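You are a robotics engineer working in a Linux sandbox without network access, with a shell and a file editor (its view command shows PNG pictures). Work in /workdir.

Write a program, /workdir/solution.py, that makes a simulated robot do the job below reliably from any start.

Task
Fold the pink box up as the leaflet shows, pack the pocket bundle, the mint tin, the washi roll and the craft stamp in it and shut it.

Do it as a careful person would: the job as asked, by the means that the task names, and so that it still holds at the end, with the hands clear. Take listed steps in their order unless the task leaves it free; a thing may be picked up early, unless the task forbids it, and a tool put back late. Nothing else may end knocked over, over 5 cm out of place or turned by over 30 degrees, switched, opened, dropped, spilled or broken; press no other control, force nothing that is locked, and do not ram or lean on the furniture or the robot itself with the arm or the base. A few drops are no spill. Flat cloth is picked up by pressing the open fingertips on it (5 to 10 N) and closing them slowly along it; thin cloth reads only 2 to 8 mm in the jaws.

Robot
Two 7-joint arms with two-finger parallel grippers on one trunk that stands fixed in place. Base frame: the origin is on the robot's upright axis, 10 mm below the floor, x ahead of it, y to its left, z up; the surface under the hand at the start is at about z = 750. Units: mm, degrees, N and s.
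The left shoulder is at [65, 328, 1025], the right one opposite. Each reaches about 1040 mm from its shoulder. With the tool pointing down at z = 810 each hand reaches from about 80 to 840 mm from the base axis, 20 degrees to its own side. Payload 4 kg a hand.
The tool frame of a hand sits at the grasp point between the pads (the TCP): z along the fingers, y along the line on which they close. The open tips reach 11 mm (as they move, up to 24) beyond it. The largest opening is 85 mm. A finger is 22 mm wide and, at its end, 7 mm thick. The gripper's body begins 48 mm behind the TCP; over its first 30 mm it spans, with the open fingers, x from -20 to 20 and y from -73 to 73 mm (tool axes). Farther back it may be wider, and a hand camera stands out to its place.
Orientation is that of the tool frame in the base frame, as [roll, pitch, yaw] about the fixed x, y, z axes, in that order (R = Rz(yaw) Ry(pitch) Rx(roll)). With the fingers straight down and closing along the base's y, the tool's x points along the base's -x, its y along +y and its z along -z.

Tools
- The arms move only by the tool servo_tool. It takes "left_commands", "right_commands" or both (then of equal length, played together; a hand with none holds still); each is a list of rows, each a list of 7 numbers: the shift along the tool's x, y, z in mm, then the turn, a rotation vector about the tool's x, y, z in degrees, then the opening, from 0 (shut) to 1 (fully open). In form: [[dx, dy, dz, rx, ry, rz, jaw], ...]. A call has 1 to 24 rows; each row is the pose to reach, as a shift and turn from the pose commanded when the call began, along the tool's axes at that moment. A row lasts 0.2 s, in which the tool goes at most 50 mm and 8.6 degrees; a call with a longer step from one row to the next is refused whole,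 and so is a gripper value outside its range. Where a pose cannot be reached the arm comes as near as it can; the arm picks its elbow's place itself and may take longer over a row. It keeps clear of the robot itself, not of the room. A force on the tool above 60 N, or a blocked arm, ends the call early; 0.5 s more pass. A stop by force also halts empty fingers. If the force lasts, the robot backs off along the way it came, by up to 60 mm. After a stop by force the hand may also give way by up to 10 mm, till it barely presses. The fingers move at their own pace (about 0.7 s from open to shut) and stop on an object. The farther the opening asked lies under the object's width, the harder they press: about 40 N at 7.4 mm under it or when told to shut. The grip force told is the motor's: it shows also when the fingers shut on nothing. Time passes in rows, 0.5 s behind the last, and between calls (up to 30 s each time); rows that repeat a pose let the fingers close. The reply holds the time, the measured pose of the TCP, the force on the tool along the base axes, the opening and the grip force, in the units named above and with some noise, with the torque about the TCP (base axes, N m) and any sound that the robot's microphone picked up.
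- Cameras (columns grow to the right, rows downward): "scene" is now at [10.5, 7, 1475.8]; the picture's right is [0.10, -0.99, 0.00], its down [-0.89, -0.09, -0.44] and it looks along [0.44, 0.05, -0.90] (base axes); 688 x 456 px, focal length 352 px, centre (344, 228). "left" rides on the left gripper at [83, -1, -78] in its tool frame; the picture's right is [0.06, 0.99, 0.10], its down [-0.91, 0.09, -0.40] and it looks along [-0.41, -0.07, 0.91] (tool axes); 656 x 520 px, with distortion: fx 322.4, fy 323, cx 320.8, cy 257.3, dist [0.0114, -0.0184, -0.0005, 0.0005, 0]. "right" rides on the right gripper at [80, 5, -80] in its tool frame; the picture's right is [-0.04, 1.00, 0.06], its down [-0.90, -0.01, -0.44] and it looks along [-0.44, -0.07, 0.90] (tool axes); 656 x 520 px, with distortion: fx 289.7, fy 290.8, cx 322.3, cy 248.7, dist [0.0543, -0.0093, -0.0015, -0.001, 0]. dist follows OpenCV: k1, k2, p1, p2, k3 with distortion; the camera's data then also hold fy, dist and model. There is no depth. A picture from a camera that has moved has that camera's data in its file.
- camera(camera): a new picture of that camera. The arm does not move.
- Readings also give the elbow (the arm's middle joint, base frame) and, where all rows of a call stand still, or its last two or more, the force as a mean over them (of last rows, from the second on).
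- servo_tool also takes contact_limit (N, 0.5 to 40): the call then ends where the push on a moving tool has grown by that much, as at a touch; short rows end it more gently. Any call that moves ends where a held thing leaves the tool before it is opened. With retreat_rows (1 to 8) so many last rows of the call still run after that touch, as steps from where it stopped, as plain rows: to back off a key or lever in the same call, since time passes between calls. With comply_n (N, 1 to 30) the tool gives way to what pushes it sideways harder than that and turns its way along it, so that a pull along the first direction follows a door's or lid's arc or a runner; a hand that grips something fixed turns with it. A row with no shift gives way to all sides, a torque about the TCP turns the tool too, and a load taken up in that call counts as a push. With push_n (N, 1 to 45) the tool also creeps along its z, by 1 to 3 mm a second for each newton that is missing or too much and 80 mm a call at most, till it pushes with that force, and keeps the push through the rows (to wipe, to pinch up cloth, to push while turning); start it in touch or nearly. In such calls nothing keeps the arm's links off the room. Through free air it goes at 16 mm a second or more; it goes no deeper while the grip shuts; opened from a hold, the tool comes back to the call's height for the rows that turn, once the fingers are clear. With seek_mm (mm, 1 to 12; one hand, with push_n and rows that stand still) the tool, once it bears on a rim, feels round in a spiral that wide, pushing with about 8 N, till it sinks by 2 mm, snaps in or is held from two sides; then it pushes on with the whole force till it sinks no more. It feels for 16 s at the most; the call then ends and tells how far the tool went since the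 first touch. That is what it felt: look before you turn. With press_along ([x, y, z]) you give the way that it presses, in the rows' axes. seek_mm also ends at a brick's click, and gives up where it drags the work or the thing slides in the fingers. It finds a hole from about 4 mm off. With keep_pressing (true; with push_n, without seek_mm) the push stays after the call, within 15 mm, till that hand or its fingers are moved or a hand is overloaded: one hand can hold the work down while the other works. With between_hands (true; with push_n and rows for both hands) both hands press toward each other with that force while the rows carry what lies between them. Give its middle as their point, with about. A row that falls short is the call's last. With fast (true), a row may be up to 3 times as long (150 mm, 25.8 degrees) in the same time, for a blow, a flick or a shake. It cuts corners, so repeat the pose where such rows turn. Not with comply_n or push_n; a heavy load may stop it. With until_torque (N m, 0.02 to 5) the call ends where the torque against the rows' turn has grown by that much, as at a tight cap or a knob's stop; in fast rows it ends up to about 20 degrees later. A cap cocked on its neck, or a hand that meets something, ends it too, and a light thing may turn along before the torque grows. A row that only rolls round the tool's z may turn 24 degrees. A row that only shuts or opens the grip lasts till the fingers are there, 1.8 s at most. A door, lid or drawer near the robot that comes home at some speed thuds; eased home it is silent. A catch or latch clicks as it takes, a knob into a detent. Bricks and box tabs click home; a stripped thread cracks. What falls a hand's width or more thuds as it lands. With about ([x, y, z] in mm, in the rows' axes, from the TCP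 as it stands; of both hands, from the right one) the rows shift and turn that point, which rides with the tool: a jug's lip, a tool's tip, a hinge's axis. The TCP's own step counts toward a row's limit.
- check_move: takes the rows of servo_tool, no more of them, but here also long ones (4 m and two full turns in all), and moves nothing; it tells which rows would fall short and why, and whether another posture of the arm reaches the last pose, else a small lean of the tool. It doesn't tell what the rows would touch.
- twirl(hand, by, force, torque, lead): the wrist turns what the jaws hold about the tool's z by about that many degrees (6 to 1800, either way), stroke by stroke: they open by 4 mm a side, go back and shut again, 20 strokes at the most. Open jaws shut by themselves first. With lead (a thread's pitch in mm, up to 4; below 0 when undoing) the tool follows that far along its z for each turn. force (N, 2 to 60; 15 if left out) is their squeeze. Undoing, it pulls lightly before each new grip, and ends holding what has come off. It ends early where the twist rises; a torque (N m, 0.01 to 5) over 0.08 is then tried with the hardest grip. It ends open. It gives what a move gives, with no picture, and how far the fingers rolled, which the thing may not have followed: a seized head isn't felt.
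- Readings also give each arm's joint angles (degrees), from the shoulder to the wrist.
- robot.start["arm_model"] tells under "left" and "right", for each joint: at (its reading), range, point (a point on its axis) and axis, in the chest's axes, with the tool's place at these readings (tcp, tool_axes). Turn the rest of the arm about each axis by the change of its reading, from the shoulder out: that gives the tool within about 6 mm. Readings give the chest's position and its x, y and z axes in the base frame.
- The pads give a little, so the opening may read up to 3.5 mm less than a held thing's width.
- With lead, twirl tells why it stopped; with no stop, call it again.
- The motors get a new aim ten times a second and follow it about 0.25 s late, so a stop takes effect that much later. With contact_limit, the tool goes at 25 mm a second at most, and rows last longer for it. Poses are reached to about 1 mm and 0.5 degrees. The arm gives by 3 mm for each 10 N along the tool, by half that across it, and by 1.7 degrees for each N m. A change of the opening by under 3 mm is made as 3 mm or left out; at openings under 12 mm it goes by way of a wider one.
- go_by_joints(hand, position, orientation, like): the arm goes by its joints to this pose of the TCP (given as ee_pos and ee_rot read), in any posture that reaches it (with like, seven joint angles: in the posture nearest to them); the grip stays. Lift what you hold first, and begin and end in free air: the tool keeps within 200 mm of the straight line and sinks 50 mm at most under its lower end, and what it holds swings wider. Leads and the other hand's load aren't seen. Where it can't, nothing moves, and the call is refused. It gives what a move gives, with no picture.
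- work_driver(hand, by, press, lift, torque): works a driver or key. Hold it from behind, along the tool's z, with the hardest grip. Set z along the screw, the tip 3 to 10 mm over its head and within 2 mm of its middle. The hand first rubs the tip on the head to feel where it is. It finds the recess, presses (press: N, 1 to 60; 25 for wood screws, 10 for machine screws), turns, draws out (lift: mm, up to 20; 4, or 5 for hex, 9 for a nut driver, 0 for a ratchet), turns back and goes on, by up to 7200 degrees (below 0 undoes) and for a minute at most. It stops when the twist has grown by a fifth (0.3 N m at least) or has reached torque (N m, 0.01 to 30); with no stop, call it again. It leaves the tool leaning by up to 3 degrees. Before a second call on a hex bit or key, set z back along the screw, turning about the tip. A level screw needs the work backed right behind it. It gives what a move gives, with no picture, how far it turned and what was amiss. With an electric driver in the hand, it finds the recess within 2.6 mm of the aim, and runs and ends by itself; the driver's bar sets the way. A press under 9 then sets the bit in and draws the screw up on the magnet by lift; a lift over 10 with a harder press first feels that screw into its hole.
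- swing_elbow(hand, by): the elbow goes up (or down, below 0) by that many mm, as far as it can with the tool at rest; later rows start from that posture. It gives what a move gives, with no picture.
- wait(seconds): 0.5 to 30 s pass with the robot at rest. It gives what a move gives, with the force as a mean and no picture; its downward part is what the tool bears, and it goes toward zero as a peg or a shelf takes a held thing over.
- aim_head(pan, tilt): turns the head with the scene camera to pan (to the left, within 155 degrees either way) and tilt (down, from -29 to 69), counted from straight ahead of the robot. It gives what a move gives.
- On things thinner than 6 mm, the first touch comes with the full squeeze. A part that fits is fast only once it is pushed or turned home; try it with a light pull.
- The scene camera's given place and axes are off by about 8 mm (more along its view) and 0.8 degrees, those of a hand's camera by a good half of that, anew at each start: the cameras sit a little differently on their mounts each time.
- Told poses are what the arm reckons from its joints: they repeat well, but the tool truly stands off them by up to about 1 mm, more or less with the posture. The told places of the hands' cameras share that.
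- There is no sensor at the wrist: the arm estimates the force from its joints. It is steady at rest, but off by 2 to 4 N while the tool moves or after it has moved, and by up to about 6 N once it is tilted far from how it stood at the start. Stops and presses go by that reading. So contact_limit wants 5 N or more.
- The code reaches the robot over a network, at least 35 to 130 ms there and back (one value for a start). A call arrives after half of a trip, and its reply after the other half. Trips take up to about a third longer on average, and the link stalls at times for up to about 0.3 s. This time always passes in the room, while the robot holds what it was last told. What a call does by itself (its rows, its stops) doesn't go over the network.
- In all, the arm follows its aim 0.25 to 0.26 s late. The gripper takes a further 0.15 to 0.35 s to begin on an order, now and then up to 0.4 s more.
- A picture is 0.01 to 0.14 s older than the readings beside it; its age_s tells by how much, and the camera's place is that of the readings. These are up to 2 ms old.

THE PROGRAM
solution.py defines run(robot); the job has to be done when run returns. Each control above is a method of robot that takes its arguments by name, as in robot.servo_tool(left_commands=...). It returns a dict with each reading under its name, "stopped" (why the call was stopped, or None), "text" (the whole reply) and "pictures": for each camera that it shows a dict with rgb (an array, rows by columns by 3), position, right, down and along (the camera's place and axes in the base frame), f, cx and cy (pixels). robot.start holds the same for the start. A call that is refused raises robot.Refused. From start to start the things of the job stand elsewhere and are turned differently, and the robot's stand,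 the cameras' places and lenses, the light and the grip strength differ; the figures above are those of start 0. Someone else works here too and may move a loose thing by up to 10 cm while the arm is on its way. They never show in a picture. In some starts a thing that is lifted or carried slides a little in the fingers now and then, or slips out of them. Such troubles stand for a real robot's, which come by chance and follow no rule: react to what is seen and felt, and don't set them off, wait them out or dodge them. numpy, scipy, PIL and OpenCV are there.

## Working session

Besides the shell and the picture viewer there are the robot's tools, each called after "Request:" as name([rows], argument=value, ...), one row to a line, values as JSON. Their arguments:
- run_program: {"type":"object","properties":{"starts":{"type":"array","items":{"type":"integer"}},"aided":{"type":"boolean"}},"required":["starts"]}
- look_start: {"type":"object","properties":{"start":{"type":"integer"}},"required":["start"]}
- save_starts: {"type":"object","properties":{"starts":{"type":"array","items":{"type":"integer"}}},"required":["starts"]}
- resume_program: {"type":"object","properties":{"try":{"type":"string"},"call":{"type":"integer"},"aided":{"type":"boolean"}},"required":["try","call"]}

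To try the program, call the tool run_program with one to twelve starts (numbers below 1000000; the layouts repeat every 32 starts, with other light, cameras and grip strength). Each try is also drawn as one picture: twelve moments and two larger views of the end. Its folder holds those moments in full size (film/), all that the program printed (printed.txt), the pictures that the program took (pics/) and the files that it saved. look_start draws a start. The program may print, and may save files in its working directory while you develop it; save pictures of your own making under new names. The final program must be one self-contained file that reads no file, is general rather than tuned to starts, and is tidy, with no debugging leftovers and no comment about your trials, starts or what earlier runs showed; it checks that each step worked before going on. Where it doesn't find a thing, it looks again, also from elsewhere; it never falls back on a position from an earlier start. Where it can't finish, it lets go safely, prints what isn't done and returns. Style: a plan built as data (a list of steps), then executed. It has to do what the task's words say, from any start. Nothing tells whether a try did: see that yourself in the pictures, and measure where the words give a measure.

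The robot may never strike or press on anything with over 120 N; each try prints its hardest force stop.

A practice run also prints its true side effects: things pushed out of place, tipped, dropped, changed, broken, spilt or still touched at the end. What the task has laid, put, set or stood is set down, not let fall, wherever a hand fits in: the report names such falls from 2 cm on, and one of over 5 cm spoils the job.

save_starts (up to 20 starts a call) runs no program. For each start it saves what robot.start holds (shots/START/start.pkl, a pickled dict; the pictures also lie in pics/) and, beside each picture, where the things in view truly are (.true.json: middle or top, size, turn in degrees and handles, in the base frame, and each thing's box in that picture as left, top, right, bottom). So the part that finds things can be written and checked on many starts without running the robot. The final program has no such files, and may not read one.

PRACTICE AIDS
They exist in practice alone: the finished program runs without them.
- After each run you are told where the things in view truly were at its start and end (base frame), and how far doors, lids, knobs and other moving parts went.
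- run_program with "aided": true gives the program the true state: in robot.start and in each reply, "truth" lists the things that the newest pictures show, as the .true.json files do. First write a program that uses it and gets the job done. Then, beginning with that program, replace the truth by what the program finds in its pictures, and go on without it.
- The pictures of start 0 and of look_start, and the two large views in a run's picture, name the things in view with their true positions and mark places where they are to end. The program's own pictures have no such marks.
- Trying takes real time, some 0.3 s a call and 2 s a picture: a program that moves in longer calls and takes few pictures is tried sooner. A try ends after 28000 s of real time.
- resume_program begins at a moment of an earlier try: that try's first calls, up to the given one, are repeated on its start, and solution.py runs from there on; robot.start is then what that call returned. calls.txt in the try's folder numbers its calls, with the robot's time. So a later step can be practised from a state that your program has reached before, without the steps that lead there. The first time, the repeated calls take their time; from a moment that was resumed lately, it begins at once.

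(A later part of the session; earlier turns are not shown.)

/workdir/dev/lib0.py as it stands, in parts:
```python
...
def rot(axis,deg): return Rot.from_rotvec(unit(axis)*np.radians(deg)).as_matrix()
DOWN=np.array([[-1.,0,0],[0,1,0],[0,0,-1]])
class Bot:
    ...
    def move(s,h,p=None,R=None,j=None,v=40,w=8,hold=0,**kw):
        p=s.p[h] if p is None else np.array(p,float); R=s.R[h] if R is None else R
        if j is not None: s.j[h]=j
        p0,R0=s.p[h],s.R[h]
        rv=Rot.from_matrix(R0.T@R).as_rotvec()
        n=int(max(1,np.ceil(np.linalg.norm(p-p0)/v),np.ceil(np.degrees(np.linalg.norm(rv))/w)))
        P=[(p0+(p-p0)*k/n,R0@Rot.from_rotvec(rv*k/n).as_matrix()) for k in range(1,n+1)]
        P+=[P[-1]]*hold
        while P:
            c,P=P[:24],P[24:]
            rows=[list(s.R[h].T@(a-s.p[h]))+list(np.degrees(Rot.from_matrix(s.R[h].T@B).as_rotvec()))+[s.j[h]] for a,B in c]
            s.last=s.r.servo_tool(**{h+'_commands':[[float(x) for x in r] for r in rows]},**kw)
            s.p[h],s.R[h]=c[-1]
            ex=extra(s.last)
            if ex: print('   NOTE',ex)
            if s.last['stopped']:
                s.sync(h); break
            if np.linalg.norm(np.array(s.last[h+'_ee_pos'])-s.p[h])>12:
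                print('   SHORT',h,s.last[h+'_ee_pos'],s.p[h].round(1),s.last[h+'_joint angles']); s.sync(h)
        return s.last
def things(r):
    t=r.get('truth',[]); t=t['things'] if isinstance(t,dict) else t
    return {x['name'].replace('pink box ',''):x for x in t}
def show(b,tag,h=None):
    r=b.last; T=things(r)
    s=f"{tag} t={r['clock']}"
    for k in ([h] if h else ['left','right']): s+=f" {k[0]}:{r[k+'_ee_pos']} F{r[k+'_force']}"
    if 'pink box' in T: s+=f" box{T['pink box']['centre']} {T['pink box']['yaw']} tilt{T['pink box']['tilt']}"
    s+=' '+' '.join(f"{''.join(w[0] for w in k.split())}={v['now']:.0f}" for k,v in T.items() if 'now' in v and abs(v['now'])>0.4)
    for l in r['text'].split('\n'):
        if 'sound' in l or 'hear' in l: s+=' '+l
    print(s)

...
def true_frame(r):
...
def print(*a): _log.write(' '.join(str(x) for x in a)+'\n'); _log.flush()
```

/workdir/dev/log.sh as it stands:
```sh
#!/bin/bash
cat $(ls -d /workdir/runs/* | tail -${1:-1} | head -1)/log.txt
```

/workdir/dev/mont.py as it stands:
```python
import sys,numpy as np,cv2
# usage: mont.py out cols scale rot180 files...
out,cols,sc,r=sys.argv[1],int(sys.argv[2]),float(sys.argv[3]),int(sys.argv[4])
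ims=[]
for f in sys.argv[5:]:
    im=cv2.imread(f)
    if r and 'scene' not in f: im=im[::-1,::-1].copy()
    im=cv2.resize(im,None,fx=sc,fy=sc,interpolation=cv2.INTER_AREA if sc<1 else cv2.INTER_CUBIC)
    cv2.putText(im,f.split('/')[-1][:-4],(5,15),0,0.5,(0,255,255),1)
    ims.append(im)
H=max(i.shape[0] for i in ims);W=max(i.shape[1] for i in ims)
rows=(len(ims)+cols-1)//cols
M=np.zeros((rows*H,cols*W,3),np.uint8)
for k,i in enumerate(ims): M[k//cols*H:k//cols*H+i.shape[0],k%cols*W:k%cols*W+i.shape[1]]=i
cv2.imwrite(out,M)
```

```bash
/workdir/dev/log.sh; cd /workdir;  python3 dev/mont.py v/a.png 3 1 1 $(ls $(ls -d runs/* | tail -1)/pics/*.png | tail -n +4)
```

```text
clock: 16.1
left_ee_pos: [471.6, -21.5, 936.1]
left_ee_rot: [-179.8, 25.0, 87.1]
left_force: [0.7, 0.6, -0.8]
left_ft_torque: [-0.04, 0.16, -0.1]
left_finger_gap: 85.3
left_finger_force: 0.1
left_joint angles: [13.9, 32.1, -21.1, 92.6, -15.4, 46.2, -108.3]
left_elbow: [276.1, 281.9, 1383.0]
right_ee_pos: [298.5, -173.2, 769.6]
right_ee_rot: [-179.9, 0.2, 177.2]
right_force: [1.4, -1.5, 2.6]
right_ft_torque: [0.24, 0.26, -0.09]
right_finger_gap: 0.0
right_finger_force: 22.9
right_joint angles: [2.1, 39.7, -43.2, 135.4, 64.8, 29.2, 77.5]
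right_elbow: [326.0, -327.2, 1351.0]
chest position: [0.1, -0.1, 1024.7]
chest axes: [[1.0, 0.0, 0.0], [0.0, 1.0, 0.0], [0.0, 0.0, 1.0]]
head pan, tilt: [6.9, 61.0]
l t=18.1 l:[464.3, -161.5, 774.9] F[1.2, -0.2, -0.2] r:[298.5, -173.3, 769.6] F[1.3, -1.5, 2.7] box[444.0, -170.0, 737.0] 177.0 tilt0 
[31.6, 53.5, -17.0, 84.6, -13.1, 28.1, -116.3]
l press t=20.3 l:[464.9, -162.1, 764.8] F[-3.0, 3.5, 11.8] r:[298.4, -173.2, 769.7] F[1.4, -1.3, 2.6] box[444.0, -171.0, 737.0] 177.0 tilt0 
r x-141 t=22.1 l:[465.0, -162.1, 764.8] F[-2.7, 3.4, 11.7] r:[302.1, -173.3, 760.2] F[0.1, -0.9, 3.0] box[444.0, -171.0, 737.0] 177.0 tilt0 
r x-139 t=23.1 l:[465.4, -162.3, 764.8] F[-1.9, 3.4, 11.7] r:[302.7, -173.4, 760.3] F[-2.5, -1.4, 3.7] box[444.0, -171.0, 737.0] 177.0 tilt0 
r x-137 t=24.1 l:[466.0, -162.6, 764.8] F[-0.7, 3.1, 10.7] r:[303.7, -173.2, 760.3] F[-4.1, -1.3, 4.2] box[445.0, -171.0, 737.0] 177.0 tilt0 
a1 t=25.2 l:[466.3, -162.7, 764.8] F[-0.5, 2.8, 10.6] r:[304.1, -173.3, 760.8] F[-4.1, -1.7, 3.2] box[446.0, -171.0, 737.0] 177.0 tilt0 
a2 t=26.2 l:[466.5, -162.7, 764.8] F[-0.2, 2.5, 10.4] r:[304.2, -173.7, 761.1] F[-4.4, -1.4, 3.0] box[446.0, -171.0, 737.0] 177.0 tilt0 rs=1
a3 t=27.2 l:[466.7, -162.5, 764.6] F[0.0, 2.4, 10.3] r:[304.4, -173.8, 761.4] F[-4.5, -1.3, 2.7] box[446.0, -171.0, 737.0] 177.0 tilt0 rs=1
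a5 t=28.2 l:[466.8, -162.5, 764.6] F[0.2, 2.3, 10.2] r:[304.7, -173.7, 763.3] F[-4.3, -1.3, 0.9] box[446.0, -171.0, 737.0] 177.0 tilt0 rs=3
a10 t=29.4 l:[466.8, -162.5, 764.6] F[0.1, 2.2, 10.3] r:[307.2, -173.3, 767.9] F[-0.5, -1.2, 1.6] box[446.0, -171.0, 737.0] 177.0 tilt0 rs=1
a20 t=30.8 l:[466.8, -162.5, 764.6] F[0.0, 2.1, 10.4] r:[308.5, -173.3, 776.7] F[0.2, -0.7, 1.3] box[446.0, -171.0, 737.0] 177.0 tilt0 rs=1
a30 t=32.2 l:[466.8, -162.5, 764.6] F[0.1, 2.2, 10.3] r:[311.9, -173.6, 784.3] F[0.8, -1.0, 0.8] box[446.0, -171.0, 737.0] 177.0 tilt0 rs=1
a40 t=33.6 l:[466.8, -162.6, 764.6] F[0.1, 2.2, 10.3] r:[316.4, -173.5, 791.0] F[-0.4, -0.8, 0.7] box[446.0, -171.0, 737.0] 177.0 tilt0 rs=1
z3 t=38.8 l:[466.8, -162.6, 764.6] F[0.1, 2.1, 10.2] r:[349.3, -196.1, 757.4] F[0.5, -1.5, 1.7] box[446.0, -172.0, 737.0] 177.0 tilt0 rs=1
z2 t=39.8 l:[466.8, -162.6, 764.6] F[0.1, 2.2, 10.2] r:[349.8, -195.8, 756.2] F[-0.3, -1.3, 1.8] box[446.0, -172.0, 737.0] 177.0 tilt0 rs=1
z1.5 t=40.8 l:[466.8, -162.6, 764.6] F[0.0, 2.1, 10.3] r:[349.8, -195.8, 756.3] F[-0.3, -1.4, 1.9] box[446.0, -172.0, 737.0] 177.0 tilt0 rs=1
r x-131 t=41.8 l:[466.8, -162.6, 764.6] F[0.0, 2.1, 10.2] r:[354.0, -196.5, 756.1] F[-1.0, -1.4, 1.2] box[446.0, -172.0, 737.0] 177.0 tilt0 rs=1
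r x-129 t=42.8 l:[466.8, -162.6, 764.6] F[0.1, 2.2, 10.1] r:[355.1, -196.2, 756.2] F[-3.4, -0.7, 1.0] box[446.0, -172.0, 737.0] 177.0 tilt0 rs=1
r x-127 t=43.8 l:[466.8, -162.6, 764.6] F[0.1, 2.0, 10.1] r:[357.1, -196.6, 756.7] F[-3.0, 0.6, 3.8] box[446.0, -172.0, 737.0] 177.0 tilt0 
a1 t=45.0 l:[466.8, -162.6, 764.6] F[0.0, 2.1, 10.1] r:[357.7, -196.5, 757.0] F[-1.5, -1.6, 2.1] box[446.0, -172.0, 737.0] 177.0 tilt0 
a2 t=46.0 l:[466.8, -162.6, 764.6] F[0.0, 2.0, 10.0] r:[358.5, -196.3, 757.4] F[-1.4, -1.5, 2.2] box[446.0, -172.0, 737.0] 177.0 tilt0 
a3 t=47.0 l:[466.8, -162.6, 764.6] F[0.1, 2.0, 10.0] r:[358.5, -196.8, 757.8] F[-1.1, -1.1, 1.7] box[446.0, -172.0, 737.0] 177.0 tilt0 
a5 t=48.0 l:[466.8, -162.6, 764.6] F[0.1, 2.1, 10.2] r:[358.6, -196.7, 760.1] F[-0.8, -1.3, 1.4] box[446.0, -172.0, 737.0] 177.0 tilt0 
a10 t=49.2 l:[466.8, -162.6, 764.6] F[0.1, 2.1, 10.0] r:[359.1, -196.6, 763.7] F[-0.3, -0.8, 0.9] box[446.0, -172.0, 737.0] 177.0 tilt0 
a20 t=50.6 l:[466.8, -162.6, 764.6] F[0.1, 2.1, 10.2] r:[360.9, -197.2, 771.4] F[0.1, -0.6, 1.6] box[446.0, -172.0, 737.0] 177.0 tilt0 
a30 t=52.0 l:[466.8, -162.6, 764.6] F[0.1, 2.1, 10.1] r:[364.0, -196.9, 778.7] F[-0.1, -1.8, 1.0] box[446.0, -172.0, 737.0] 177.0 tilt0 
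a40 t=53.5 l:[466.8, -162.6, 764.6] F[0.0, 2.0, 10.1] r:[368.9, -197.2, 785.4] F[0.3, -0.7, 0.7] box[446.0, -172.0, 737.0] 177.0 tilt0 
 rel t=54.8 r:[347.3, -197.2, 785.7] F[-0.1, -2.3, 1.6] box[446.0, -172.0, 737.0] 177.0 tilt0 
```

```bash
cd /workdir; head -5 runs/008_start3/calls.txt; cat dev/lib0.py > solution.py; cat >> solution.py <<'EOF'
def run(robot):
    b=Bot(robot)
    b.last=robot.camera(camera='scene')
    c,Z=np.array([444,-170.4,735.8]),rot([0,0,1],-3)
    W=lambda x,y,z:c+Z@np.array([x,y,z])
    def tip(h,p,R,off=(0,0,24),**k): return b.move(h,W(*p)-R@np.array(off),R,**k)
    RL=Z@rot([1,0,0],-25)@rot([0,0,1],-90)@DOWN
    RR=Z@DOWN
    tip('left',(20,10,-14),RL,off=(11,0,24),v=5,hold=1); show(b,'l press')
    tip('right',(-145,-10,0.3),RR)
    tip('right',(-132,-10,.3),RR,v=4); show(b,f'r x')
    for a in (10,20,30,40):
        t=np.radians(a)
        tip('right',(-81.5-11-(40+a/10)*np.cos(t)-1.5*np.sin(t),-10,.5+48*np.sin(t)),RR,v=9); show(b,f'a{a}')
    if things(b.last)['right side']['now']<10: return
    for a in (60,90,110,130):
        t=np.radians(a)
        tip('right',(-81.5-12.5-(30/np.tan(t) if a>=90 else 49*np.cos(t)),-10,31),RR,v=8,hold=1); show(b,f'a{a}','right')
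        b.move('right',b.p['right']+[-22,0,0],v=8); show(b,f' rel','right')
    robot.camera(camera='right'); robot.camera(camera='left')
    b.last=robot.wait(seconds=10); show(b,' wait')
EOF
```

```text
1 2.4 s servo_tool
2 16.1 s go_by_joints
3 18.1 s servo_tool
4 20.3 s servo_tool
5 21.1 s servo_tool
```

Request:
resume_program(try="008_start3", call=3, aided=true)

```text
start 3: the program ran to its end; ended at 26 s after 8 calls; force stops 0; side effects: swap box is still touched; picture: runs/009_start3/film.png
truly, at the start (base frame, mm): pink box middle [444.0, -170.0, 737.0], turned 177.0 degrees; pocket bundle middle [429.0, 64.0, 745.0], turned -117.0 degrees; pink box inside top [444.0, -172.0, 739.0], turned 177.0 degrees; mint tin middle [495.0, 166.0, 745.0], turned 39.0 degrees; washi roll middle [515.0, 58.0, 745.0], turned 25.0 degrees; craft stamp middle [398.0, 171.0, 746.0], turned 159.0 degrees; pink box back wall middle [439.0, -272.0, 737.0], turned to -0.0 degrees (shut 90.0, open 0.0); pink box left back ear middle [545.0, -276.0, 737.0], turned to 0.0 degrees (shut 90.0, open 0.0); pink box left side middle [550.0, -176.0, 737.0], turned to -0.0 degrees (shut 90.0, open 0.0); pink box lid middle [434.0, -368.0, 737.0], turned to 0.0 degrees (shut 90.0, open 0.0); pink box left lid wing middle [530.0, -375.0, 737.0], turned to 0.0 degrees (shut 90.0, open 0.0); pink box right back ear middle [333.0, -266.0, 737.0], turned to 0.0 degrees (shut 90.0, open 0.0); pink box right side middle [338.0, -165.0, 737.0], turned to -0.0 degrees (shut 90.0, open 0.0); pink box right lid wing middle [338.0, -366.0, 737.0], turned to 0.0 degrees (shut 90.0, open 0.0); pink box front wall middle [449.0, -69.0, 737.0], turned to -0.0 degrees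 (shut 90.0, open 0.0); pink box left front ear middle [554.0, -73.0, 737.0], turned to -0.0 degrees (shut 90.0, open 0.0)
truly, at the end (base frame, mm): pink box middle [449.0, -172.0, 737.0], turned 177.0 degrees; pocket bundle middle [429.0, 64.0, 745.0], turned -117.0 degrees; pink box inside top [449.0, -174.0, 739.0], turned 177.0 degrees; mint tin middle [495.0, 166.0, 745.0], turned 39.0 degrees; washi roll middle [515.0, 58.0, 745.0], turned 25.0 degrees; craft stamp middle [398.0, 171.0, 746.0], turned 159.0 degrees; pink box right side middle [343.0, -167.0, 737.0], turned to 0.3 degrees (shut 90.0, open 0.0); pink box left side middle [555.0, -177.0, 737.0], turned to 0.0 degrees (shut 90.0, open 0.0); pink box front wall middle [454.0, -71.0, 737.0], turned to 0.0 degrees (shut 90.0, open 0.0); pink box right back ear middle [338.0, -268.0, 737.0], turned to 0.0 degrees (shut 90.0, open 0.0); pink box back wall middle [444.0, -274.0, 737.0], turned to 0.0 degrees (shut 90.0, open 0.0); pink box wall top middle [455.0, -43.0, 737.0], turned to -0.0 degrees (shut 90.0, open 0.0); pink box right front ear middle [348.0, -65.0, 737.0], turned to 0.0 degrees (shut 90.0, open 0.0); pink box left front ear middle [560.0, -75.0, 737.0], turned to 0.0 degrees (shut 90.0, open 0.0); pink box left back ear middle [550.0, -278.0, 737.0], turned to 0.0 degrees (shut 90.0, open 0.0); pink box inner wall middle [456.0, -16.0, 737.0], turned to -0.0 degrees (shut 90.0, open 0.0)
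truly, parts that move: pink box back wall turns from 90 (shut) to 0 (open) degrees: -0 at the start, -0 to -0 on the way, 0 at the end; pink box left back ear turns from 90 (shut) to 0 (open) degrees: 0 at the start, 0 to 0 on the way, 0 at the end; pink box left side turns from 90 (shut) to 0 (open) degrees: -0 at the start, -0 to -0 on the way, 0 at the end; pink box lid turns from 90 (shut) to 0 (open) degrees: 0 at the start, 0 to 0 on the way, 0 at the end; pink box left lid wing turns from 90 (shut) to 0 (open) degrees: 0 at the start, 0 to 0 on the way, 0 at the end; pink box right back ear turns from 90 (shut) to 0 (open) degrees: 0 at the start, 0 to 0 on the way, 0 at the end; pink box right side turns from 90 (shut) to 0 (open) degrees: -0 at the start, -0 to 0.3 on the way, 0.3 at the end; pink box right lid wing turns from 90 (shut) to 0 (open) degrees: 0 at the start, 0 to 0 on the way, 0 at the end
```

```bash
/workdir/dev/log.sh
```

```text
   SHORT left [465.2, -162.2, 764.7] [ 464.5 -161.3  748.2] [31.7, 54.7, -16.8, 84.4, -13.2, 27.1, -115.5]
l press t=20.2 l:[465.2, -162.2, 764.7] F[-5.7, 7.7, 24.1] r:[298.2, -173.1, 769.9] F[1.3, -1.4, 2.7] box[444.0, -171.0, 737.0] 177.0 tilt0 
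r x t=23.1 l:[469.3, -163.5, 764.3] F[1.0, 3.8, 20.7] r:[307.3, -173.7, 760.2] F[-8.4, -2.6, 3.9] box[449.0, -172.0, 737.0] 177.0 tilt0 
a10 t=23.9 l:[469.3, -163.5, 764.3] F[0.7, 3.9, 21.1] r:[310.0, -172.9, 768.3] F[1.4, -2.6, 1.5] box[449.0, -172.0, 737.0] 177.0 tilt0 
a20 t=24.8 l:[469.3, -163.5, 764.3] F[0.9, 3.5, 20.2] r:[311.0, -172.9, 776.5] F[-0.1, -2.1, 1.1] box[449.0, -172.0, 737.0] 177.0 tilt0 
a30 t=25.6 l:[469.3, -163.5, 764.3] F[0.9, 3.8, 20.6] r:[313.2, -173.6, 784.2] F[-0.8, -0.8, 0.5] box[449.0, -172.0, 737.0] 177.0 tilt0 
a40 t=26.4 l:[469.3, -163.5, 764.3] F[0.8, 3.8, 20.7] r:[316.6, -173.6, 791.5] F[0.3, -1.8, 1.8] box[449.0, -172.0, 737.0] 177.0 tilt0 
```

```bash
cd /workdir; sed -i 's/s.p\[h\])>12/s.p[h])>22/' dev/lib0.py; python3 - <<'EOF'
import pickle,numpy as np,cv2
d=pickle.load(open('shots/3/start.pkl','rb'));p=d['pictures']['scene']
g=p['rgb'].astype(float).sum(2)
for y in (-300,-170,0):
    xs=np.arange(180,330,5.)
    P=np.stack([xs,xs*0+y,xs*0+736],1)-p['position']
    u=P@p['right']/(P@p['along'])*p['f']+p['cx'];v=P@p['down']/(P@p['along'])*p['f']+p['cy']
    print(y,[(int(x),int(g[int(b+.5),int(a+.5)])) for x,a,b in zip(xs,u,v)])
EOF
```

```text
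-300 [(180, 127), (185, 138), (190, 135), (195, 127), (200, 127), (205, 138), (210, 120), (215, 134), (220, 135), (225, 146), (230, 136), (235, 142), (240, 143), (245, 124), (250, 146), (255, 174), (260, 150), (265, 534), (270, 491), (275, 471), (280, 489), (285, 487), (290, 489), (295, 511), (300, 508), (305, 498), (310, 498), (315, 478), (320, 486), (325, 498)]
-170 [(180, 145), (185, 164), (190, 166), (195, 176), (200, 173), (205, 180), (210, 182), (215, 179), (220, 165), (225, 153), (230, 173), (235, 195), (240, 172), (245, 182), (250, 153), (255, 137), (260, 189), (265, 534), (270, 516), (275, 502), (280, 501), (285, 515), (290, 526), (295, 535), (300, 529), (305, 530), (310, 502), (315, 499), (320, 334), (325, 460)]
0 [(180, 193), (185, 196), (190, 200), (195, 211), (200, 217), (205, 219), (210, 208), (215, 197), (220, 184), (225, 181), (230, 184), (235, 169), (240, 161), (245, 198), (250, 151), (255, 227), (260, 572), (265, 553), (270, 544), (275, 529), (280, 524), (285, 529), (290, 551), (295, 545), (300, 546), (305, 549), (310, 542), (315, 536), (320, 532), (325, 523)]
```

```bash
cd /workdir; cat dev/lib0.py > solution.py; cat >> solution.py <<'EOF'
def run(robot):
    b=Bot(robot)
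    c,Z=true_frame(robot.start)
    W=lambda x,y,z:c+Z@np.array([x,y,z])
    def tip(h,p,R,off=(0,0,24),**k): return b.move(h,W(*p)-R@np.array(off),R,**k)
    RR=Z@rot([0,1,0],15)@DOWN
    tip('right',(40,-55,12),RR,(-11,0,24),j=0)
    tip('right',(40,-55,-3),RR,(-11,0,24),v=5); show(b,'press')
    b.move('right',b.p['right']+[-90,0,0],v=15); show(b,'drag')
    c,Z=true_frame(b.last)
    RL=Z@rot([0,1,0],-30)@DOWN
    off=(-11,0,24)
    tip('left',(-150,250,150),RL,off,j=0)
    tip('left',(-150,30,30),RL,off,j=0)
    tip('left',(-150,30,-25),RL,off,v=20); show(b,'below')
    tip('left',(-120,30,-25),RL,off,v=10); show(b,'under')
    robot.camera(camera='scene')
    for x,z in ((-120,-18),(-120,-15),(-120,-12),(-120,-8),(-120,-25),(-118,-2),(-114,6),(-125,-10),(-107,14),(-98,20),(-118,10),(-88,22),(-80,25),(-105,25),(-70,30),(-100,30),(-60,30),(-100,30),(-52,24),(-100,30)):
        tip('left',(x,30,z),RL,off,v=8); show(b,f'{x} {z}')
    robot.camera(camera='scene')
    b.last=robot.wait(seconds=10); show(b,' wait')
EOF
```

```text
(no output)
```

Request:
run_program(starts=[3], aided=true)

```text
start 3: the program ran to its end; ended at 50 s after 30 calls; force stops 0; side effects: swap box is still touched; picture: runs/010_start3/film.png
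truly, at the start (base frame, mm): pink box middle [444.0, -170.0, 737.0], turned 177.0 degrees; pocket bundle middle [429.0, 64.0, 745.0], turned -117.0 degrees; pink box inside top [444.0, -172.0, 739.0], turned 177.0 degrees; mint tin middle [495.0, 166.0, 745.0], turned 39.0 degrees; washi roll middle [515.0, 58.0, 745.0], turned 25.0 degrees; craft stamp middle [398.0, 171.0, 746.0], turned 159.0 degrees; pink box back wall middle [439.0, -272.0, 737.0], turned to -0.0 degrees (shut 90.0, open 0.0); pink box left back ear middle [545.0, -276.0, 737.0], turned to 0.0 degrees (shut 90.0, open 0.0); pink box left side middle [550.0, -176.0, 737.0], turned to -0.0 degrees (shut 90.0, open 0.0); pink box lid middle [434.0, -368.0, 737.0], turned to 0.0 degrees (shut 90.0, open 0.0); pink box left lid wing middle [530.0, -375.0, 737.0], turned to 0.0 degrees (shut 90.0, open 0.0); pink box right back ear middle [333.0, -266.0, 737.0], turned to 0.0 degrees (shut 90.0, open 0.0); pink box right side middle [338.0, -165.0, 737.0], turned to -0.0 degrees (shut 90.0, open 0.0); pink box right lid wing middle [338.0, -366.0, 737.0], turned to 0.0 degrees (shut 90.0, open 0.0); pink box front wall middle [449.0, -69.0, 737.0], turned to -0.0 degrees (shut 90.0, open 0.0); pink box left front ear middle [554.0, -73.0, 737.0], turned to -0.0 degrees (shut 90.0, open 0.0)
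truly, at the end (base frame, mm): pink box middle [383.0, -168.0, 737.0], turned 170.0 degrees; pocket bundle middle [429.0, 64.0, 745.0], turned -117.0 degrees; pink box inside top [383.0, -170.0, 739.0], turned 170.0 degrees; mint tin middle [495.0, 166.0, 745.0], turned 39.0 degrees; washi roll middle [515.0, 58.0, 745.0], turned 25.0 degrees; craft stamp middle [398.0, 171.0, 746.0], turned 159.0 degrees; pink box right side middle [291.0, -152.0, 759.0], turned to 61.9 degrees (shut 90.0, open 0.0); pink box back wall middle [365.0, -268.0, 737.0], turned to 0.0 degrees (shut 90.0, open 0.0); pink box right front ear middle [310.0, -51.0, 759.0], turned to 0.1 degrees (shut 90.0, open 0.0); pink box left back ear middle [469.0, -286.0, 737.0], turned to 0.3 degrees (shut 90.0, open 0.0); pink box left side middle [487.0, -187.0, 737.0], turned to 0.1 degrees (shut 90.0, open 0.0); pink box right back ear middle [273.0, -251.0, 759.0], turned to 0.1 degrees (shut 90.0, open 0.0); pink box lid middle [348.0, -362.0, 737.0], turned to -0.0 degrees (shut 90.0, open 0.0); pink box front wall middle [401.0, -69.0, 737.0], turned to 0.0 degrees (shut 90.0, open 0.0); pink box left lid wing middle [441.0, -383.0, 737.0], turned to 0.0 degrees (shut 90.0, open 0.0); pink box wall top middle [406.0, -41.0, 737.0], turned to -0.0 degrees (shut 90.0, open 0.0)
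truly, parts that move: pink box back wall turns from 90 (shut) to 0 (open) degrees: -0 at the start, -0 to -0 on the way, 0 at the end; pink box left back ear turns from 90 (shut) to 0 (open) degrees: 0 at the start, 0 to 0.3 on the way, 0.3 at the end; pink box left side turns from 90 (shut) to 0 (open) degrees: -0 at the start, -0 to 0.1 on the way, 0.1 at the end; pink box lid turns from 90 (shut) to 0 (open) degrees: 0 at the start, 0 to 0 on the way, -0 at the end; pink box left lid wing turns from 90 (shut) to 0 (open) degrees: 0 at the start, 0 to 0 on the way, 0 at the end; pink box right back ear turns from 90 (shut) to 0 (open) degrees: 0 at the start, 0 to 0.1 on the way, 0.1 at the end; pink box right side turns from 90 (shut) to 0 (open) degrees: -0 at the start, -0 to 123.9 on the way, 61.9 at the end; pink box right lid wing turns from 90 (shut) to 0 (open) degrees: 0 at the start, 0 to 0 on the way, 0 at the end
```

```bash
/workdir/dev/log.sh
```

```text
press t=3.1 l:[493.8, 226.6, 1000.3] F[-0.4, -0.4, -0.4] r:[476.5, -227.0, 764.2] F[-3.6, -1.2, 14.6] box[444.0, -170.0, 737.0] 177.0 tilt0 
drag t=4.9 l:[494.0, 226.7, 1000.2] F[0.0, 0.1, -0.1] r:[390.5, -226.2, 764.4] F[6.6, 0.4, 14.7] box[374.0, -169.0, 737.0] 176.0 tilt0 
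below t=11.3 l:[205.2, -126.7, 725.9] F[1.3, -0.4, -0.2] r:[389.7, -226.2, 764.3] F[5.3, 0.1, 15.0] box[373.0, -169.0, 737.0] 176.0 tilt0 
under t=12.6 l:[231.8, -129.1, 725.9] F[-3.7, 2.6, 0.8] r:[389.6, -226.2, 764.3] F[5.2, 0.0, 14.8] box[373.0, -169.0, 737.0] 176.0 tilt0 
-120 -18 t=13.5 l:[231.8, -129.4, 731.4] F[-2.9, -2.1, -1.8] r:[389.6, -226.2, 764.3] F[5.1, 0.1, 14.8] box[373.0, -169.0, 737.0] 176.0 tilt0 
-120 -15 t=14.3 l:[231.8, -129.2, 733.7] F[-3.7, -0.6, -2.2] r:[389.5, -226.2, 764.3] F[5.0, 0.1, 14.8] box[373.0, -169.0, 737.0] 176.0 tilt0 
-120 -12 t=15.1 l:[231.8, -129.2, 737.5] F[-4.0, -0.1, -2.2] r:[389.5, -226.2, 764.3] F[4.9, 0.1, 14.8] box[373.0, -169.0, 737.0] 176.0 tilt0 
-120 -8 t=15.9 l:[231.7, -129.5, 741.3] F[-3.6, 0.6, -2.4] r:[389.4, -226.2, 764.3] F[4.8, 0.2, 14.8] box[373.0, -169.0, 737.0] 176.0 tilt0 rs=4
-120 -25 t=17.1 l:[231.7, -130.4, 727.8] F[-3.2, 0.3, 3.2] r:[389.4, -226.2, 764.3] F[4.7, 0.2, 14.9] box[373.0, -169.0, 737.0] 176.0 tilt0 rs=1
-118 -2 t=18.3 l:[231.8, -129.2, 745.9] F[-4.6, -0.9, -5.4] r:[389.3, -226.2, 764.3] F[4.7, 0.3, 15.0] box[373.0, -169.0, 737.0] 175.0 tilt0 rs=8
-114 6 t=19.3 l:[236.4, -128.0, 754.9] F[-6.2, 3.8, -2.6] r:[390.4, -226.8, 764.1] F[6.3, -0.1, 14.2] box[376.0, -169.0, 737.0] 174.0 tilt0 rs=17
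-125 -10 t=20.6 l:[229.9, -129.2, 741.3] F[1.1, 0.0, 0.4] r:[390.3, -226.9, 764.1] F[6.0, -0.4, 14.9] box[376.0, -170.0, 737.0] 175.0 tilt0 rs=4
-107 14 t=22.0 l:[242.3, -128.4, 763.4] F[-6.8, 4.8, -1.7] r:[391.1, -227.2, 764.2] F[7.6, -1.2, 15.0] box[381.0, -170.0, 737.0] 173.0 tilt0 rs=25
-98 20 t=23.0 l:[252.7, -130.9, 770.7] F[-3.4, 1.6, -0.9] r:[391.2, -227.0, 764.2] F[7.7, -1.0, 15.0] box[381.0, -170.0, 737.0] 173.0 tilt0 rs=42
-118 10 t=24.2 l:[237.3, -129.2, 761.1] F[3.2, 0.7, 0.5] r:[390.7, -226.7, 764.1] F[6.6, -0.3, 15.5] box[380.0, -170.0, 737.0] 173.0 tilt0 rs=18
-88 22 t=25.8 l:[263.8, -131.4, 773.5] F[-3.3, 1.0, 0.3] r:[390.7, -226.3, 764.1] F[6.7, 0.2, 15.2] box[381.0, -169.0, 737.0] 172.0 tilt0 rs=55
-80 25 t=26.9 l:[269.8, -131.3, 775.0] F[-5.2, 1.7, 0.0] r:[390.7, -226.1, 764.3] F[7.0, 0.8, 15.0] box[382.0, -169.0, 737.0] 172.0 tilt0 rs=62
-105 25 t=28.2 l:[249.6, -130.7, 775.9] F[0.7, 0.3, -0.3] r:[390.6, -226.1, 764.3] F[6.6, 0.8, 15.3] box[382.0, -169.0, 737.0] 172.0 tilt0 rs=41
-70 30 t=29.9 l:[281.6, -132.8, 781.5] F[-4.6, 0.7, -0.4] r:[390.7, -225.9, 764.3] F[6.8, 1.0, 15.2] box[382.0, -169.0, 737.0] 171.0 tilt0 rs=88
-100 30 t=31.4 l:[254.6, -130.0, 781.1] F[1.8, -0.1, 0.6] r:[390.5, -225.9, 764.3] F[6.6, 1.2, 15.5] box[382.0, -169.0, 737.0] 171.0 tilt0 rs=49
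-60 30 t=33.0 l:[292.0, -134.8, 781.4] F[-3.7, 0.2, 0.5] r:[390.5, -225.8, 764.3] F[6.5, 1.2, 15.2] box[383.0, -168.0, 737.0] 171.0 tilt0 rs=108
-100 30 t=34.6 l:[255.2, -130.2, 781.7] F[1.2, 0.9, -0.1] r:[390.4, -225.8, 764.3] F[6.2, 1.4, 15.1] box[382.0, -168.0, 737.0] 171.0 tilt0 rs=53
-52 24 t=36.6 l:[299.6, -135.1, 775.7] F[-3.4, -0.3, 1.1] r:[390.3, -225.7, 764.3] F[6.2, 1.4, 15.1] box[384.0, -168.0, 737.0] 170.0 tilt0 rs=124
-100 30 t=38.8 l:[254.8, -130.7, 781.1] F[2.2, -0.4, -0.4] r:[390.3, -225.9, 764.3] F[5.9, 1.3, 15.4] box[384.0, -168.0, 737.0] 170.0 tilt0 rs=62
 wait t=49.5 l:[254.8, -130.7, 781.1] F[2.3, -0.4, -0.3] r:[389.5, -225.8, 764.2] F[4.7, 1.2, 15.7] box[383.0, -168.0, 737.0] 170.0 tilt0 rs=62
```

```bash
cd /workdir; cat dev/lib0.py > solution.py; cat >> solution.py <<'EOF'
def run(robot):
    b=Bot(robot)
    b.last=robot.camera(camera='scene')
    c,Z=np.array([383.3,-168,735.8]),rot([0,0,1],-10)
    W=lambda x,y,z:c+Z@np.array([x,y,z])
    def tip(h,p,R,off=(0,0,24),**k): return b.move(h,W(*p)-R@np.array(off),R,**k)
    RL=Z@rot([0,1,0],-25)@DOWN
    off=(-11,0,24)
    def rel(): tip('left',(-70,30,55),RL,off,v=12); tip('left',(-110,30,50),RL,off,v=20); show(b,'  rel','left')
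    tip('left',(-70,30,35),RL,off,v=12)
    tip('left',(-60,30,30),RL,off,v=12); show(b,'fold','left')
    b.last=robot.wait(seconds=10); show(b,' held10','left')
    rel()
    for z in (28,20,17,15,12):
        tip('left',(-100,30,40),RL,off,v=20)
        tip('left',(-60,30,38),RL,off,v=15)
        tip('left',(-25,30,z),RL,off,v=12); show(b,f'fold {z}','left')
        rel()
    b.last=robot.wait(seconds=10); show(b,' wait')
    robot.camera(camera='left')
EOF
```

```text
(no output)
```

Request:
resume_program(try="010_start3", call=29, aided=true)

```text
start 3: the program ran to its end; ended at 97 s after 33 calls; force stops 0; side effects: swap box is still touched; picture: runs/011_start3/film.png
truly, at the start (base frame, mm): pink box middle [444.0, -170.0, 737.0], turned 177.0 degrees; pocket bundle middle [429.0, 64.0, 745.0], turned -117.0 degrees; pink box inside top [444.0, -172.0, 739.0], turned 177.0 degrees; mint tin middle [495.0, 166.0, 745.0], turned 39.0 degrees; washi roll middle [515.0, 58.0, 745.0], turned 25.0 degrees; craft stamp middle [398.0, 171.0, 746.0], turned 159.0 degrees; pink box back wall middle [439.0, -272.0, 737.0], turned to -0.0 degrees (shut 90.0, open 0.0); pink box left back ear middle [545.0, -276.0, 737.0], turned to 0.0 degrees (shut 90.0, open 0.0); pink box left side middle [550.0, -176.0, 737.0], turned to -0.0 degrees (shut 90.0, open 0.0); pink box lid middle [434.0, -368.0, 737.0], turned to 0.0 degrees (shut 90.0, open 0.0); pink box left lid wing middle [530.0, -375.0, 737.0], turned to 0.0 degrees (shut 90.0, open 0.0); pink box right back ear middle [333.0, -266.0, 737.0], turned to 0.0 degrees (shut 90.0, open 0.0); pink box right side middle [338.0, -165.0, 737.0], turned to -0.0 degrees (shut 90.0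, open 0.0); pink box right lid wing middle [338.0, -366.0, 737.0], turned to 0.0 degrees (shut 90.0, open 0.0); pink box front wall middle [449.0, -69.0, 737.0], turned to -0.0 degrees (shut 90.0, open 0.0); pink box left front ear middle [554.0, -73.0, 737.0], turned to -0.0 degrees (shut 90.0, open 0.0)
truly, at the end (base frame, mm): pink box middle [401.0, -173.0, 737.0], turned 159.0 degrees; pocket bundle middle [429.0, 64.0, 745.0], turned -117.0 degrees; pink box inside top [400.0, -175.0, 739.0], turned 159.0 degrees; mint tin middle [495.0, 166.0, 745.0], turned 39.0 degrees; washi roll middle [515.0, 58.0, 745.0], turned 25.0 degrees; craft stamp middle [398.0, 171.0, 746.0], turned 159.0 degrees; pink box back wall middle [365.0, -268.0, 737.0], turned to 0.1 degrees (shut 90.0, open 0.0); pink box right side middle [322.0, -144.0, 762.0], turned to 84.1 degrees (shut 90.0, open 0.0); pink box right back ear middle [282.0, -236.0, 761.0], turned to -9.9 degrees (shut 90.0, open 0.0); pink box left back ear middle [465.0, -305.0, 737.0], turned to 0.2 degrees (shut 90.0, open 0.0); pink box left side middle [500.0, -211.0, 737.0], turned to 0.1 degrees (shut 90.0, open 0.0); pink box right front ear middle [353.0, -47.0, 761.0], turned to -9.9 degrees (shut 90.0, open 0.0); pink box lid middle [331.0, -358.0, 737.0], turned to -0.1 degrees (shut 90.0, open 0.0); pink box front wall middle [436.0, -79.0, 737.0], turned to 0.4 degrees (shut 90.0, open 0.0); pink box left lid wing middle [420.0, -395.0, 737.0], turned to 0.0 degrees (shut 90.0, open 0.0); pink box right lid wing middle [241.0, -327.0, 737.0], turned to 0.0 degrees (shut 90.0, open 0.0)
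truly, parts that move: pink box back wall turns from 90 (shut) to 0 (open) degrees: -0 at the start, -0 to 0.1 on the way, 0.1 at the end; pink box left back ear turns from 90 (shut) to 0 (open) degrees: 0 at the start, 0 to 0.3 on the way, 0.2 at the end; pink box left side turns from 90 (shut) to 0 (open) degrees: -0 at the start, -0 to 0.1 on the way, 0.1 at the end; pink box lid turns from 90 (shut) to 0 (open) degrees: 0 at the start, -0.2 to 0 on the way, -0.1 at the end; pink box left lid wing turns from 90 (shut) to 0 (open) degrees: 0 at the start, 0 to 0 on the way, 0 at the end; pink box right back ear turns from 90 (shut) to 0 (open) degrees: 0 at the start, -24.1 to 0.1 on the way, -9.9 at the end; pink box right side turns from 90 (shut) to 0 (open) degrees: -0 at the start, -0 to 145.9 on the way, 84.1 at the end; pink box right lid wing turns from 90 (shut) to 0 (open) degrees: 0 at the start, 0 to 0 on the way, 0 at the end
```

```bash
/workdir/dev/log.sh
```

```text
fold t=41.2 l:[307.5, -125.2, 784.2] F[-4.1, -0.7, 1.3] box[384.0, -168.0, 737.0] 170.0 tilt0 rs=124
 held10 t=51.8 l:[307.8, -124.9, 784.1] F[-3.6, -0.5, 1.2] box[384.0, -168.0, 737.0] 169.0 tilt0 rs=125
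  rel t=54.4 l:[260.3, -115.3, 802.9] F[0.9, -0.8, -0.7] box[384.0, -168.0, 737.0] 169.0 tilt0 rs=74
fold 28 t=57.8 l:[338.9, -130.5, 784.5] F[-7.2, 2.5, 5.7] box[393.0, -171.0, 737.0] 165.0 tilt0 rs=144 rfe=-18 rbe=-18
  rel t=60.6 l:[260.0, -116.0, 803.1] F[1.9, 0.9, -0.2] box[392.0, -171.0, 737.0] 165.0 tilt0 rs=78 rfe=-6 rbe=-6
fold 20 t=64.0 l:[337.4, -131.0, 777.9] F[-11.2, 4.5, 10.6] box[397.0, -173.0, 737.0] 163.0 tilt0 rs=145 rfe=-22 rbe=-22
  rel t=66.8 l:[259.7, -115.3, 802.9] F[2.5, -0.1, -0.3] box[396.0, -172.0, 737.0] 163.0 tilt0 rs=81 rbe=-8 rfe=-8
fold 17 t=70.2 l:[337.3, -131.1, 774.9] F[-10.9, 5.2, 11.2] box[400.0, -174.0, 737.0] 161.0 tilt0 rs=146 rfe=-24 rbe=-24
  rel t=73.1 l:[259.5, -115.6, 802.8] F[1.9, 1.6, 0.8] box[399.0, -173.0, 737.0] 161.0 tilt0 rs=82 rbe=-9 rfe=-9
fold 15 t=76.6 l:[336.1, -131.6, 773.2] F[-11.9, 4.6, 12.7] box[401.0, -174.0, 737.0] 160.0 tilt0 rs=146 rfe=-23 rbe=-23
  rel t=79.6 l:[259.5, -115.7, 803.3] F[1.7, -0.5, -0.4] box[401.0, -174.0, 737.0] 160.0 tilt0 rs=83 rbe=-9 rfe=-9
fold 12 t=83.1 l:[335.6, -131.6, 771.4] F[-12.7, 6.0, 15.0] box[402.0, -174.0, 737.0] 159.0 tilt0 rs=146 rfe=-24 rbe=-24 fw=0
  rel t=86.1 l:[259.6, -115.1, 803.2] F[1.8, 0.1, 0.6] box[401.0, -174.0, 737.0] 159.0 tilt0 rs=84 rbe=-10 rfe=-10
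 wait t=96.7 l:[259.9, -115.3, 803.1] F[1.9, 0.2, 0.8] r:[389.3, -227.6, 764.4] F[3.9, -1.8, 14.8] box[401.0, -173.0, 737.0] 159.0 tilt0 rs=84 rbe=-10 rfe=-10
```

```bash
cd /workdir; sed -i "s/={v\['now'\]:.0f}/={v['now']:.1f}/" dev/lib0.py; cat dev/lib0.py > solution.py; cat >> solution.py <<'EOF'
def run(robot):
    b=Bot(robot)
    c,Z=np.array([444,-170.4,735.8]),rot([0,0,1],-3)
    W=lambda x,y,z:c+Z@np.array([x,y,z])
    def tip(h,p,R,off=(0,0,24),**k): return b.move(h,W(*p)-R@np.array(off),R,**k)
    RL=Z@rot([1,0,0],-25)@rot([0,0,1],-90)@DOWN
    RR=Z@DOWN
    tip('left',(20,10,-17),RL,off=(11,0,24),v=8); show(b,'l press')
    tip('right',(-145,-10,0.3),RR)
    tip('right',(-126,-10,.3),RR,v=5); show(b,f'r x')
    for a in (2,4,6,8,10,13,16,20,25,30,40):
        t=np.radians(a)
        tip('right',(-81.5-11-49*np.cos(t)+15.5*min(1,(45-a)/25),-10,.3+49*np.sin(t)),RR,v=3); show(b,f'a{a}'); print('      ',b.last['right_ee_rot'])
EOF
```

```text
(no output)
```

Request:
resume_program(try="008_start3", call=3, aided=true)

```text
start 3: the program ran to its end; ended at 32 s after 14 calls; force stops 0; side effects: swap box is still touched; picture: runs/012_start3/film.png
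truly, at the start (base frame, mm): pink box middle [444.0, -170.0, 737.0], turned 177.0 degrees; pocket bundle middle [429.0, 64.0, 745.0], turned -117.0 degrees; pink box inside top [444.0, -172.0, 739.0], turned 177.0 degrees; mint tin middle [495.0, 166.0, 745.0], turned 39.0 degrees; washi roll middle [515.0, 58.0, 745.0], turned 25.0 degrees; craft stamp middle [398.0, 171.0, 746.0], turned 159.0 degrees; pink box back wall middle [439.0, -272.0, 737.0], turned to -0.0 degrees (shut 90.0, open 0.0); pink box left back ear middle [545.0, -276.0, 737.0], turned to 0.0 degrees (shut 90.0, open 0.0); pink box left side middle [550.0, -176.0, 737.0], turned to -0.0 degrees (shut 90.0, open 0.0); pink box lid middle [434.0, -368.0, 737.0], turned to 0.0 degrees (shut 90.0, open 0.0); pink box left lid wing middle [530.0, -375.0, 737.0], turned to 0.0 degrees (shut 90.0, open 0.0); pink box right back ear middle [333.0, -266.0, 737.0], turned to 0.0 degrees (shut 90.0, open 0.0); pink box right side middle [338.0, -165.0, 737.0], turned to -0.0 degrees (shut 90.0, open 0.0); pink box right lid wing middle [338.0, -366.0, 737.0], turned to 0.0 degrees (shut 90.0, open 0.0); pink box front wall middle [449.0, -69.0, 737.0], turned to -0.0 degrees (shut 90.0, open 0.0); pink box left front ear middle [554.0, -73.0, 737.0], turned to -0.0 degrees (shut 90.0, open 0.0)
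truly, at the end (base frame, mm): pink box middle [453.0, -173.0, 737.0], turned 177.0 degrees; pocket bundle middle [429.0, 64.0, 745.0], turned -117.0 degrees; pink box inside top [453.0, -175.0, 739.0], turned 177.0 degrees; mint tin middle [495.0, 166.0, 745.0], turned 39.0 degrees; washi roll middle [515.0, 58.0, 745.0], turned 25.0 degrees; craft stamp middle [398.0, 171.0, 746.0], turned 159.0 degrees; pink box right side middle [347.0, -168.0, 737.0], turned to 0.0 degrees (shut 90.0, open 0.0); pink box left side middle [559.0, -178.0, 737.0], turned to 0.0 degrees (shut 90.0, open 0.0); pink box front wall middle [457.0, -72.0, 737.0], turned to 0.0 degrees (shut 90.0, open 0.0); pink box right back ear middle [342.0, -269.0, 737.0], turned to 0.0 degrees (shut 90.0, open 0.0); pink box back wall middle [448.0, -274.0, 737.0], turned to 0.0 degrees (shut 90.0, open 0.0); pink box wall top middle [459.0, -44.0, 737.0], turned to -0.0 degrees (shut 90.0, open 0.0); pink box right front ear middle [352.0, -66.0, 737.0], turned to 0.0 degrees (shut 90.0, open 0.0); pink box left front ear middle [563.0, -76.0, 737.0], turned to 0.0 degrees (shut 90.0, open 0.0); pink box left back ear middle [554.0, -279.0, 737.0], turned to 0.0 degrees (shut 90.0, open 0.0); pink box inner wall middle [460.0, -17.0, 737.0], turned to -0.0 degrees (shut 90.0, open 0.0)
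truly, parts that move: pink box back wall turns from 90 (shut) to 0 (open) degrees: -0 at the start, -0 to -0 on the way, 0 at the end; pink box left back ear turns from 90 (shut) to 0 (open) degrees: 0 at the start, 0 to 0 on the way, 0 at the end; pink box left side turns from 90 (shut) to 0 (open) degrees: -0 at the start, -0 to -0 on the way, 0 at the end; pink box lid turns from 90 (shut) to 0 (open) degrees: 0 at the start, 0 to 0 on the way, 0 at the end; pink box left lid wing turns from 90 (shut) to 0 (open) degrees: 0 at the start, 0 to 0 on the way, 0 at the end; pink box right back ear turns from 90 (shut) to 0 (open) degrees: 0 at the start, 0 to 0 on the way, 0 at the end; pink box right side turns from 90 (shut) to 0 (open) degrees: -0 at the start, -0 to 13.8 on the way, 0 at the end; pink box right lid wing turns from 90 (shut) to 0 (open) degrees: 0 at the start, 0 to 0 on the way, 0 at the end
```

```bash
/workdir/dev/log.sh
```

```text
l press t=19.5 l:[465.0, -162.6, 764.7] F[-7.3, 8.6, 28.2] r:[298.1, -173.1, 769.9] F[1.3, -1.5, 2.7] box[444.0, -171.0, 737.0] 177.0 tilt0 
r x t=21.7 l:[471.1, -163.9, 764.5] F[1.3, 4.2, 26.2] r:[310.7, -174.0, 759.8] F[-11.7, -1.1, 5.1] box[452.0, -173.0, 737.0] 177.0 tilt0 
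a2 t=22.5 l:[471.2, -164.0, 764.5] F[1.3, 3.5, 24.3] r:[310.9, -173.8, 760.6] F[-11.3, -1.7, 2.2] box[452.0, -173.0, 737.0] 177.0 tilt0 rs=0.9
       [-179.9, -1.0, 177.0]
a4 t=23.3 l:[471.3, -164.0, 764.5] F[1.5, 3.5, 24.3] r:[311.0, -174.1, 762.0] F[-11.0, -1.3, 1.8] box[452.0, -173.0, 737.0] 177.0 tilt0 rs=2.6
       [-179.9, -1.1, 176.9]
a6 t=24.1 l:[471.3, -164.0, 764.5] F[1.5, 3.4, 24.3] r:[311.1, -174.4, 763.9] F[-10.7, -1.6, 1.3] box[452.0, -173.0, 737.0] 177.0 tilt0 rs=4.6
       [-179.9, -1.1, 176.9]
a8 t=24.9 l:[471.4, -164.0, 764.5] F[1.5, 3.4, 24.4] r:[311.2, -174.1, 765.5] F[-10.1, -1.5, 0.9] box[452.0, -173.0, 737.0] 177.0 tilt0 rs=6.5
       [-179.9, -1.1, 177.0]
a10 t=25.7 l:[471.4, -164.0, 764.5] F[1.6, 3.3, 24.2] r:[311.7, -174.3, 766.9] F[-10.2, -1.0, -0.2] box[452.0, -173.0, 737.0] 177.0 tilt0 rs=8.3
       [-179.9, -1.1, 177.0]
a13 t=26.5 l:[471.5, -164.1, 764.5] F[1.7, 3.3, 24.3] r:[312.2, -174.2, 769.4] F[-9.2, -1.4, 0.0] box[452.0, -173.0, 737.0] 177.0 tilt0 rs=11.1
       [-179.9, -1.1, 176.9]
a16 t=27.3 l:[471.5, -164.1, 764.5] F[1.7, 3.2, 24.2] r:[312.6, -174.2, 771.6] F[-10.0, -1.2, -0.2] box[453.0, -173.0, 737.0] 177.0 tilt0 rs=13.8
       [-179.9, -1.1, 177.0]
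a20 t=28.3 l:[471.6, -164.0, 764.5] F[1.7, 2.7, 23.5] r:[320.3, -173.7, 776.8] F[-1.2, -1.0, 2.7] box[453.0, -173.0, 737.0] 177.0 tilt0 
       [179.9, -0.3, 176.7]
a25 t=29.3 l:[471.6, -164.0, 764.5] F[1.3, 3.4, 24.6] r:[318.3, -173.4, 781.0] F[-0.2, -1.0, 2.1] box[453.0, -173.0, 737.0] 177.0 tilt0 
       [179.9, -0.1, 176.8]
a30 t=30.3 l:[471.6, -164.0, 764.5] F[1.5, 3.1, 24.4] r:[317.7, -173.3, 785.2] F[0.5, -0.6, 1.6] box[453.0, -173.0, 737.0] 177.0 tilt0 
       [179.9, -0.1, 176.8]
a40 t=31.5 l:[471.6, -164.0, 764.5] F[1.5, 3.0, 24.1] r:[316.0, -173.4, 792.3] F[0.0, -1.6, 1.5] box[453.0, -173.0, 737.0] 177.0 tilt0 
       [179.9, -0.1, 176.8]
```

```bash
cd /workdir; cat dev/lib0.py > solution.py; cat >> solution.py <<'EOF'
def run(robot):
    b=Bot(robot)
    c,Z=np.array([444,-170.4,735.8]),rot([0,0,1],-3)
    W=lambda x,y,z:c+Z@np.array([x,y,z])
    def tip(h,p,R,off=(0,0,24),**k): return b.move(h,W(*p)-R@np.array(off),R,**k)
    RL=Z@rot([0,1,0],12)@rot([1,0,0],-20)@rot([0,0,1],-90)@DOWN
    tip('left',(50,10,12),RL,off=(11,0,24))
    tip('left',(50,10,-17),RL,off=(11,0,24),v=8); show(b,'l press')
    RR=Z@rot([0,1,0],-4)@rot([0,0,1],90)@DOWN
    off=(0,42.5,11)
    tip('right',(-145,-10,50),RR,off,j=1)
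    tip('right',(-135,-10,5),RR,off)
    for z in (1,0,-1): tip('right',(-135,-10,z),RR,off); show(b,f'z{z}','right')
    tip('right',(-135,-10,.3),RR,off)
    tip('right',(-120,-10,.3),RR,off,v=4); show(b,f'r x')
    for a in (5,10,15,20,25,30,40,50):
        t=np.radians(a)
        tip('right',(-81.5+4-42.5*np.cos(t),-10,.3+46*np.sin(t)),RR,off,v=3); show(b,f'a{a}'); print('      ',b.last['right_finger_gap'])
    b.move('right',b.p['right']+[-20,0,5],v=5); show(b,'rel')
EOF
```

```text
(no output)
```

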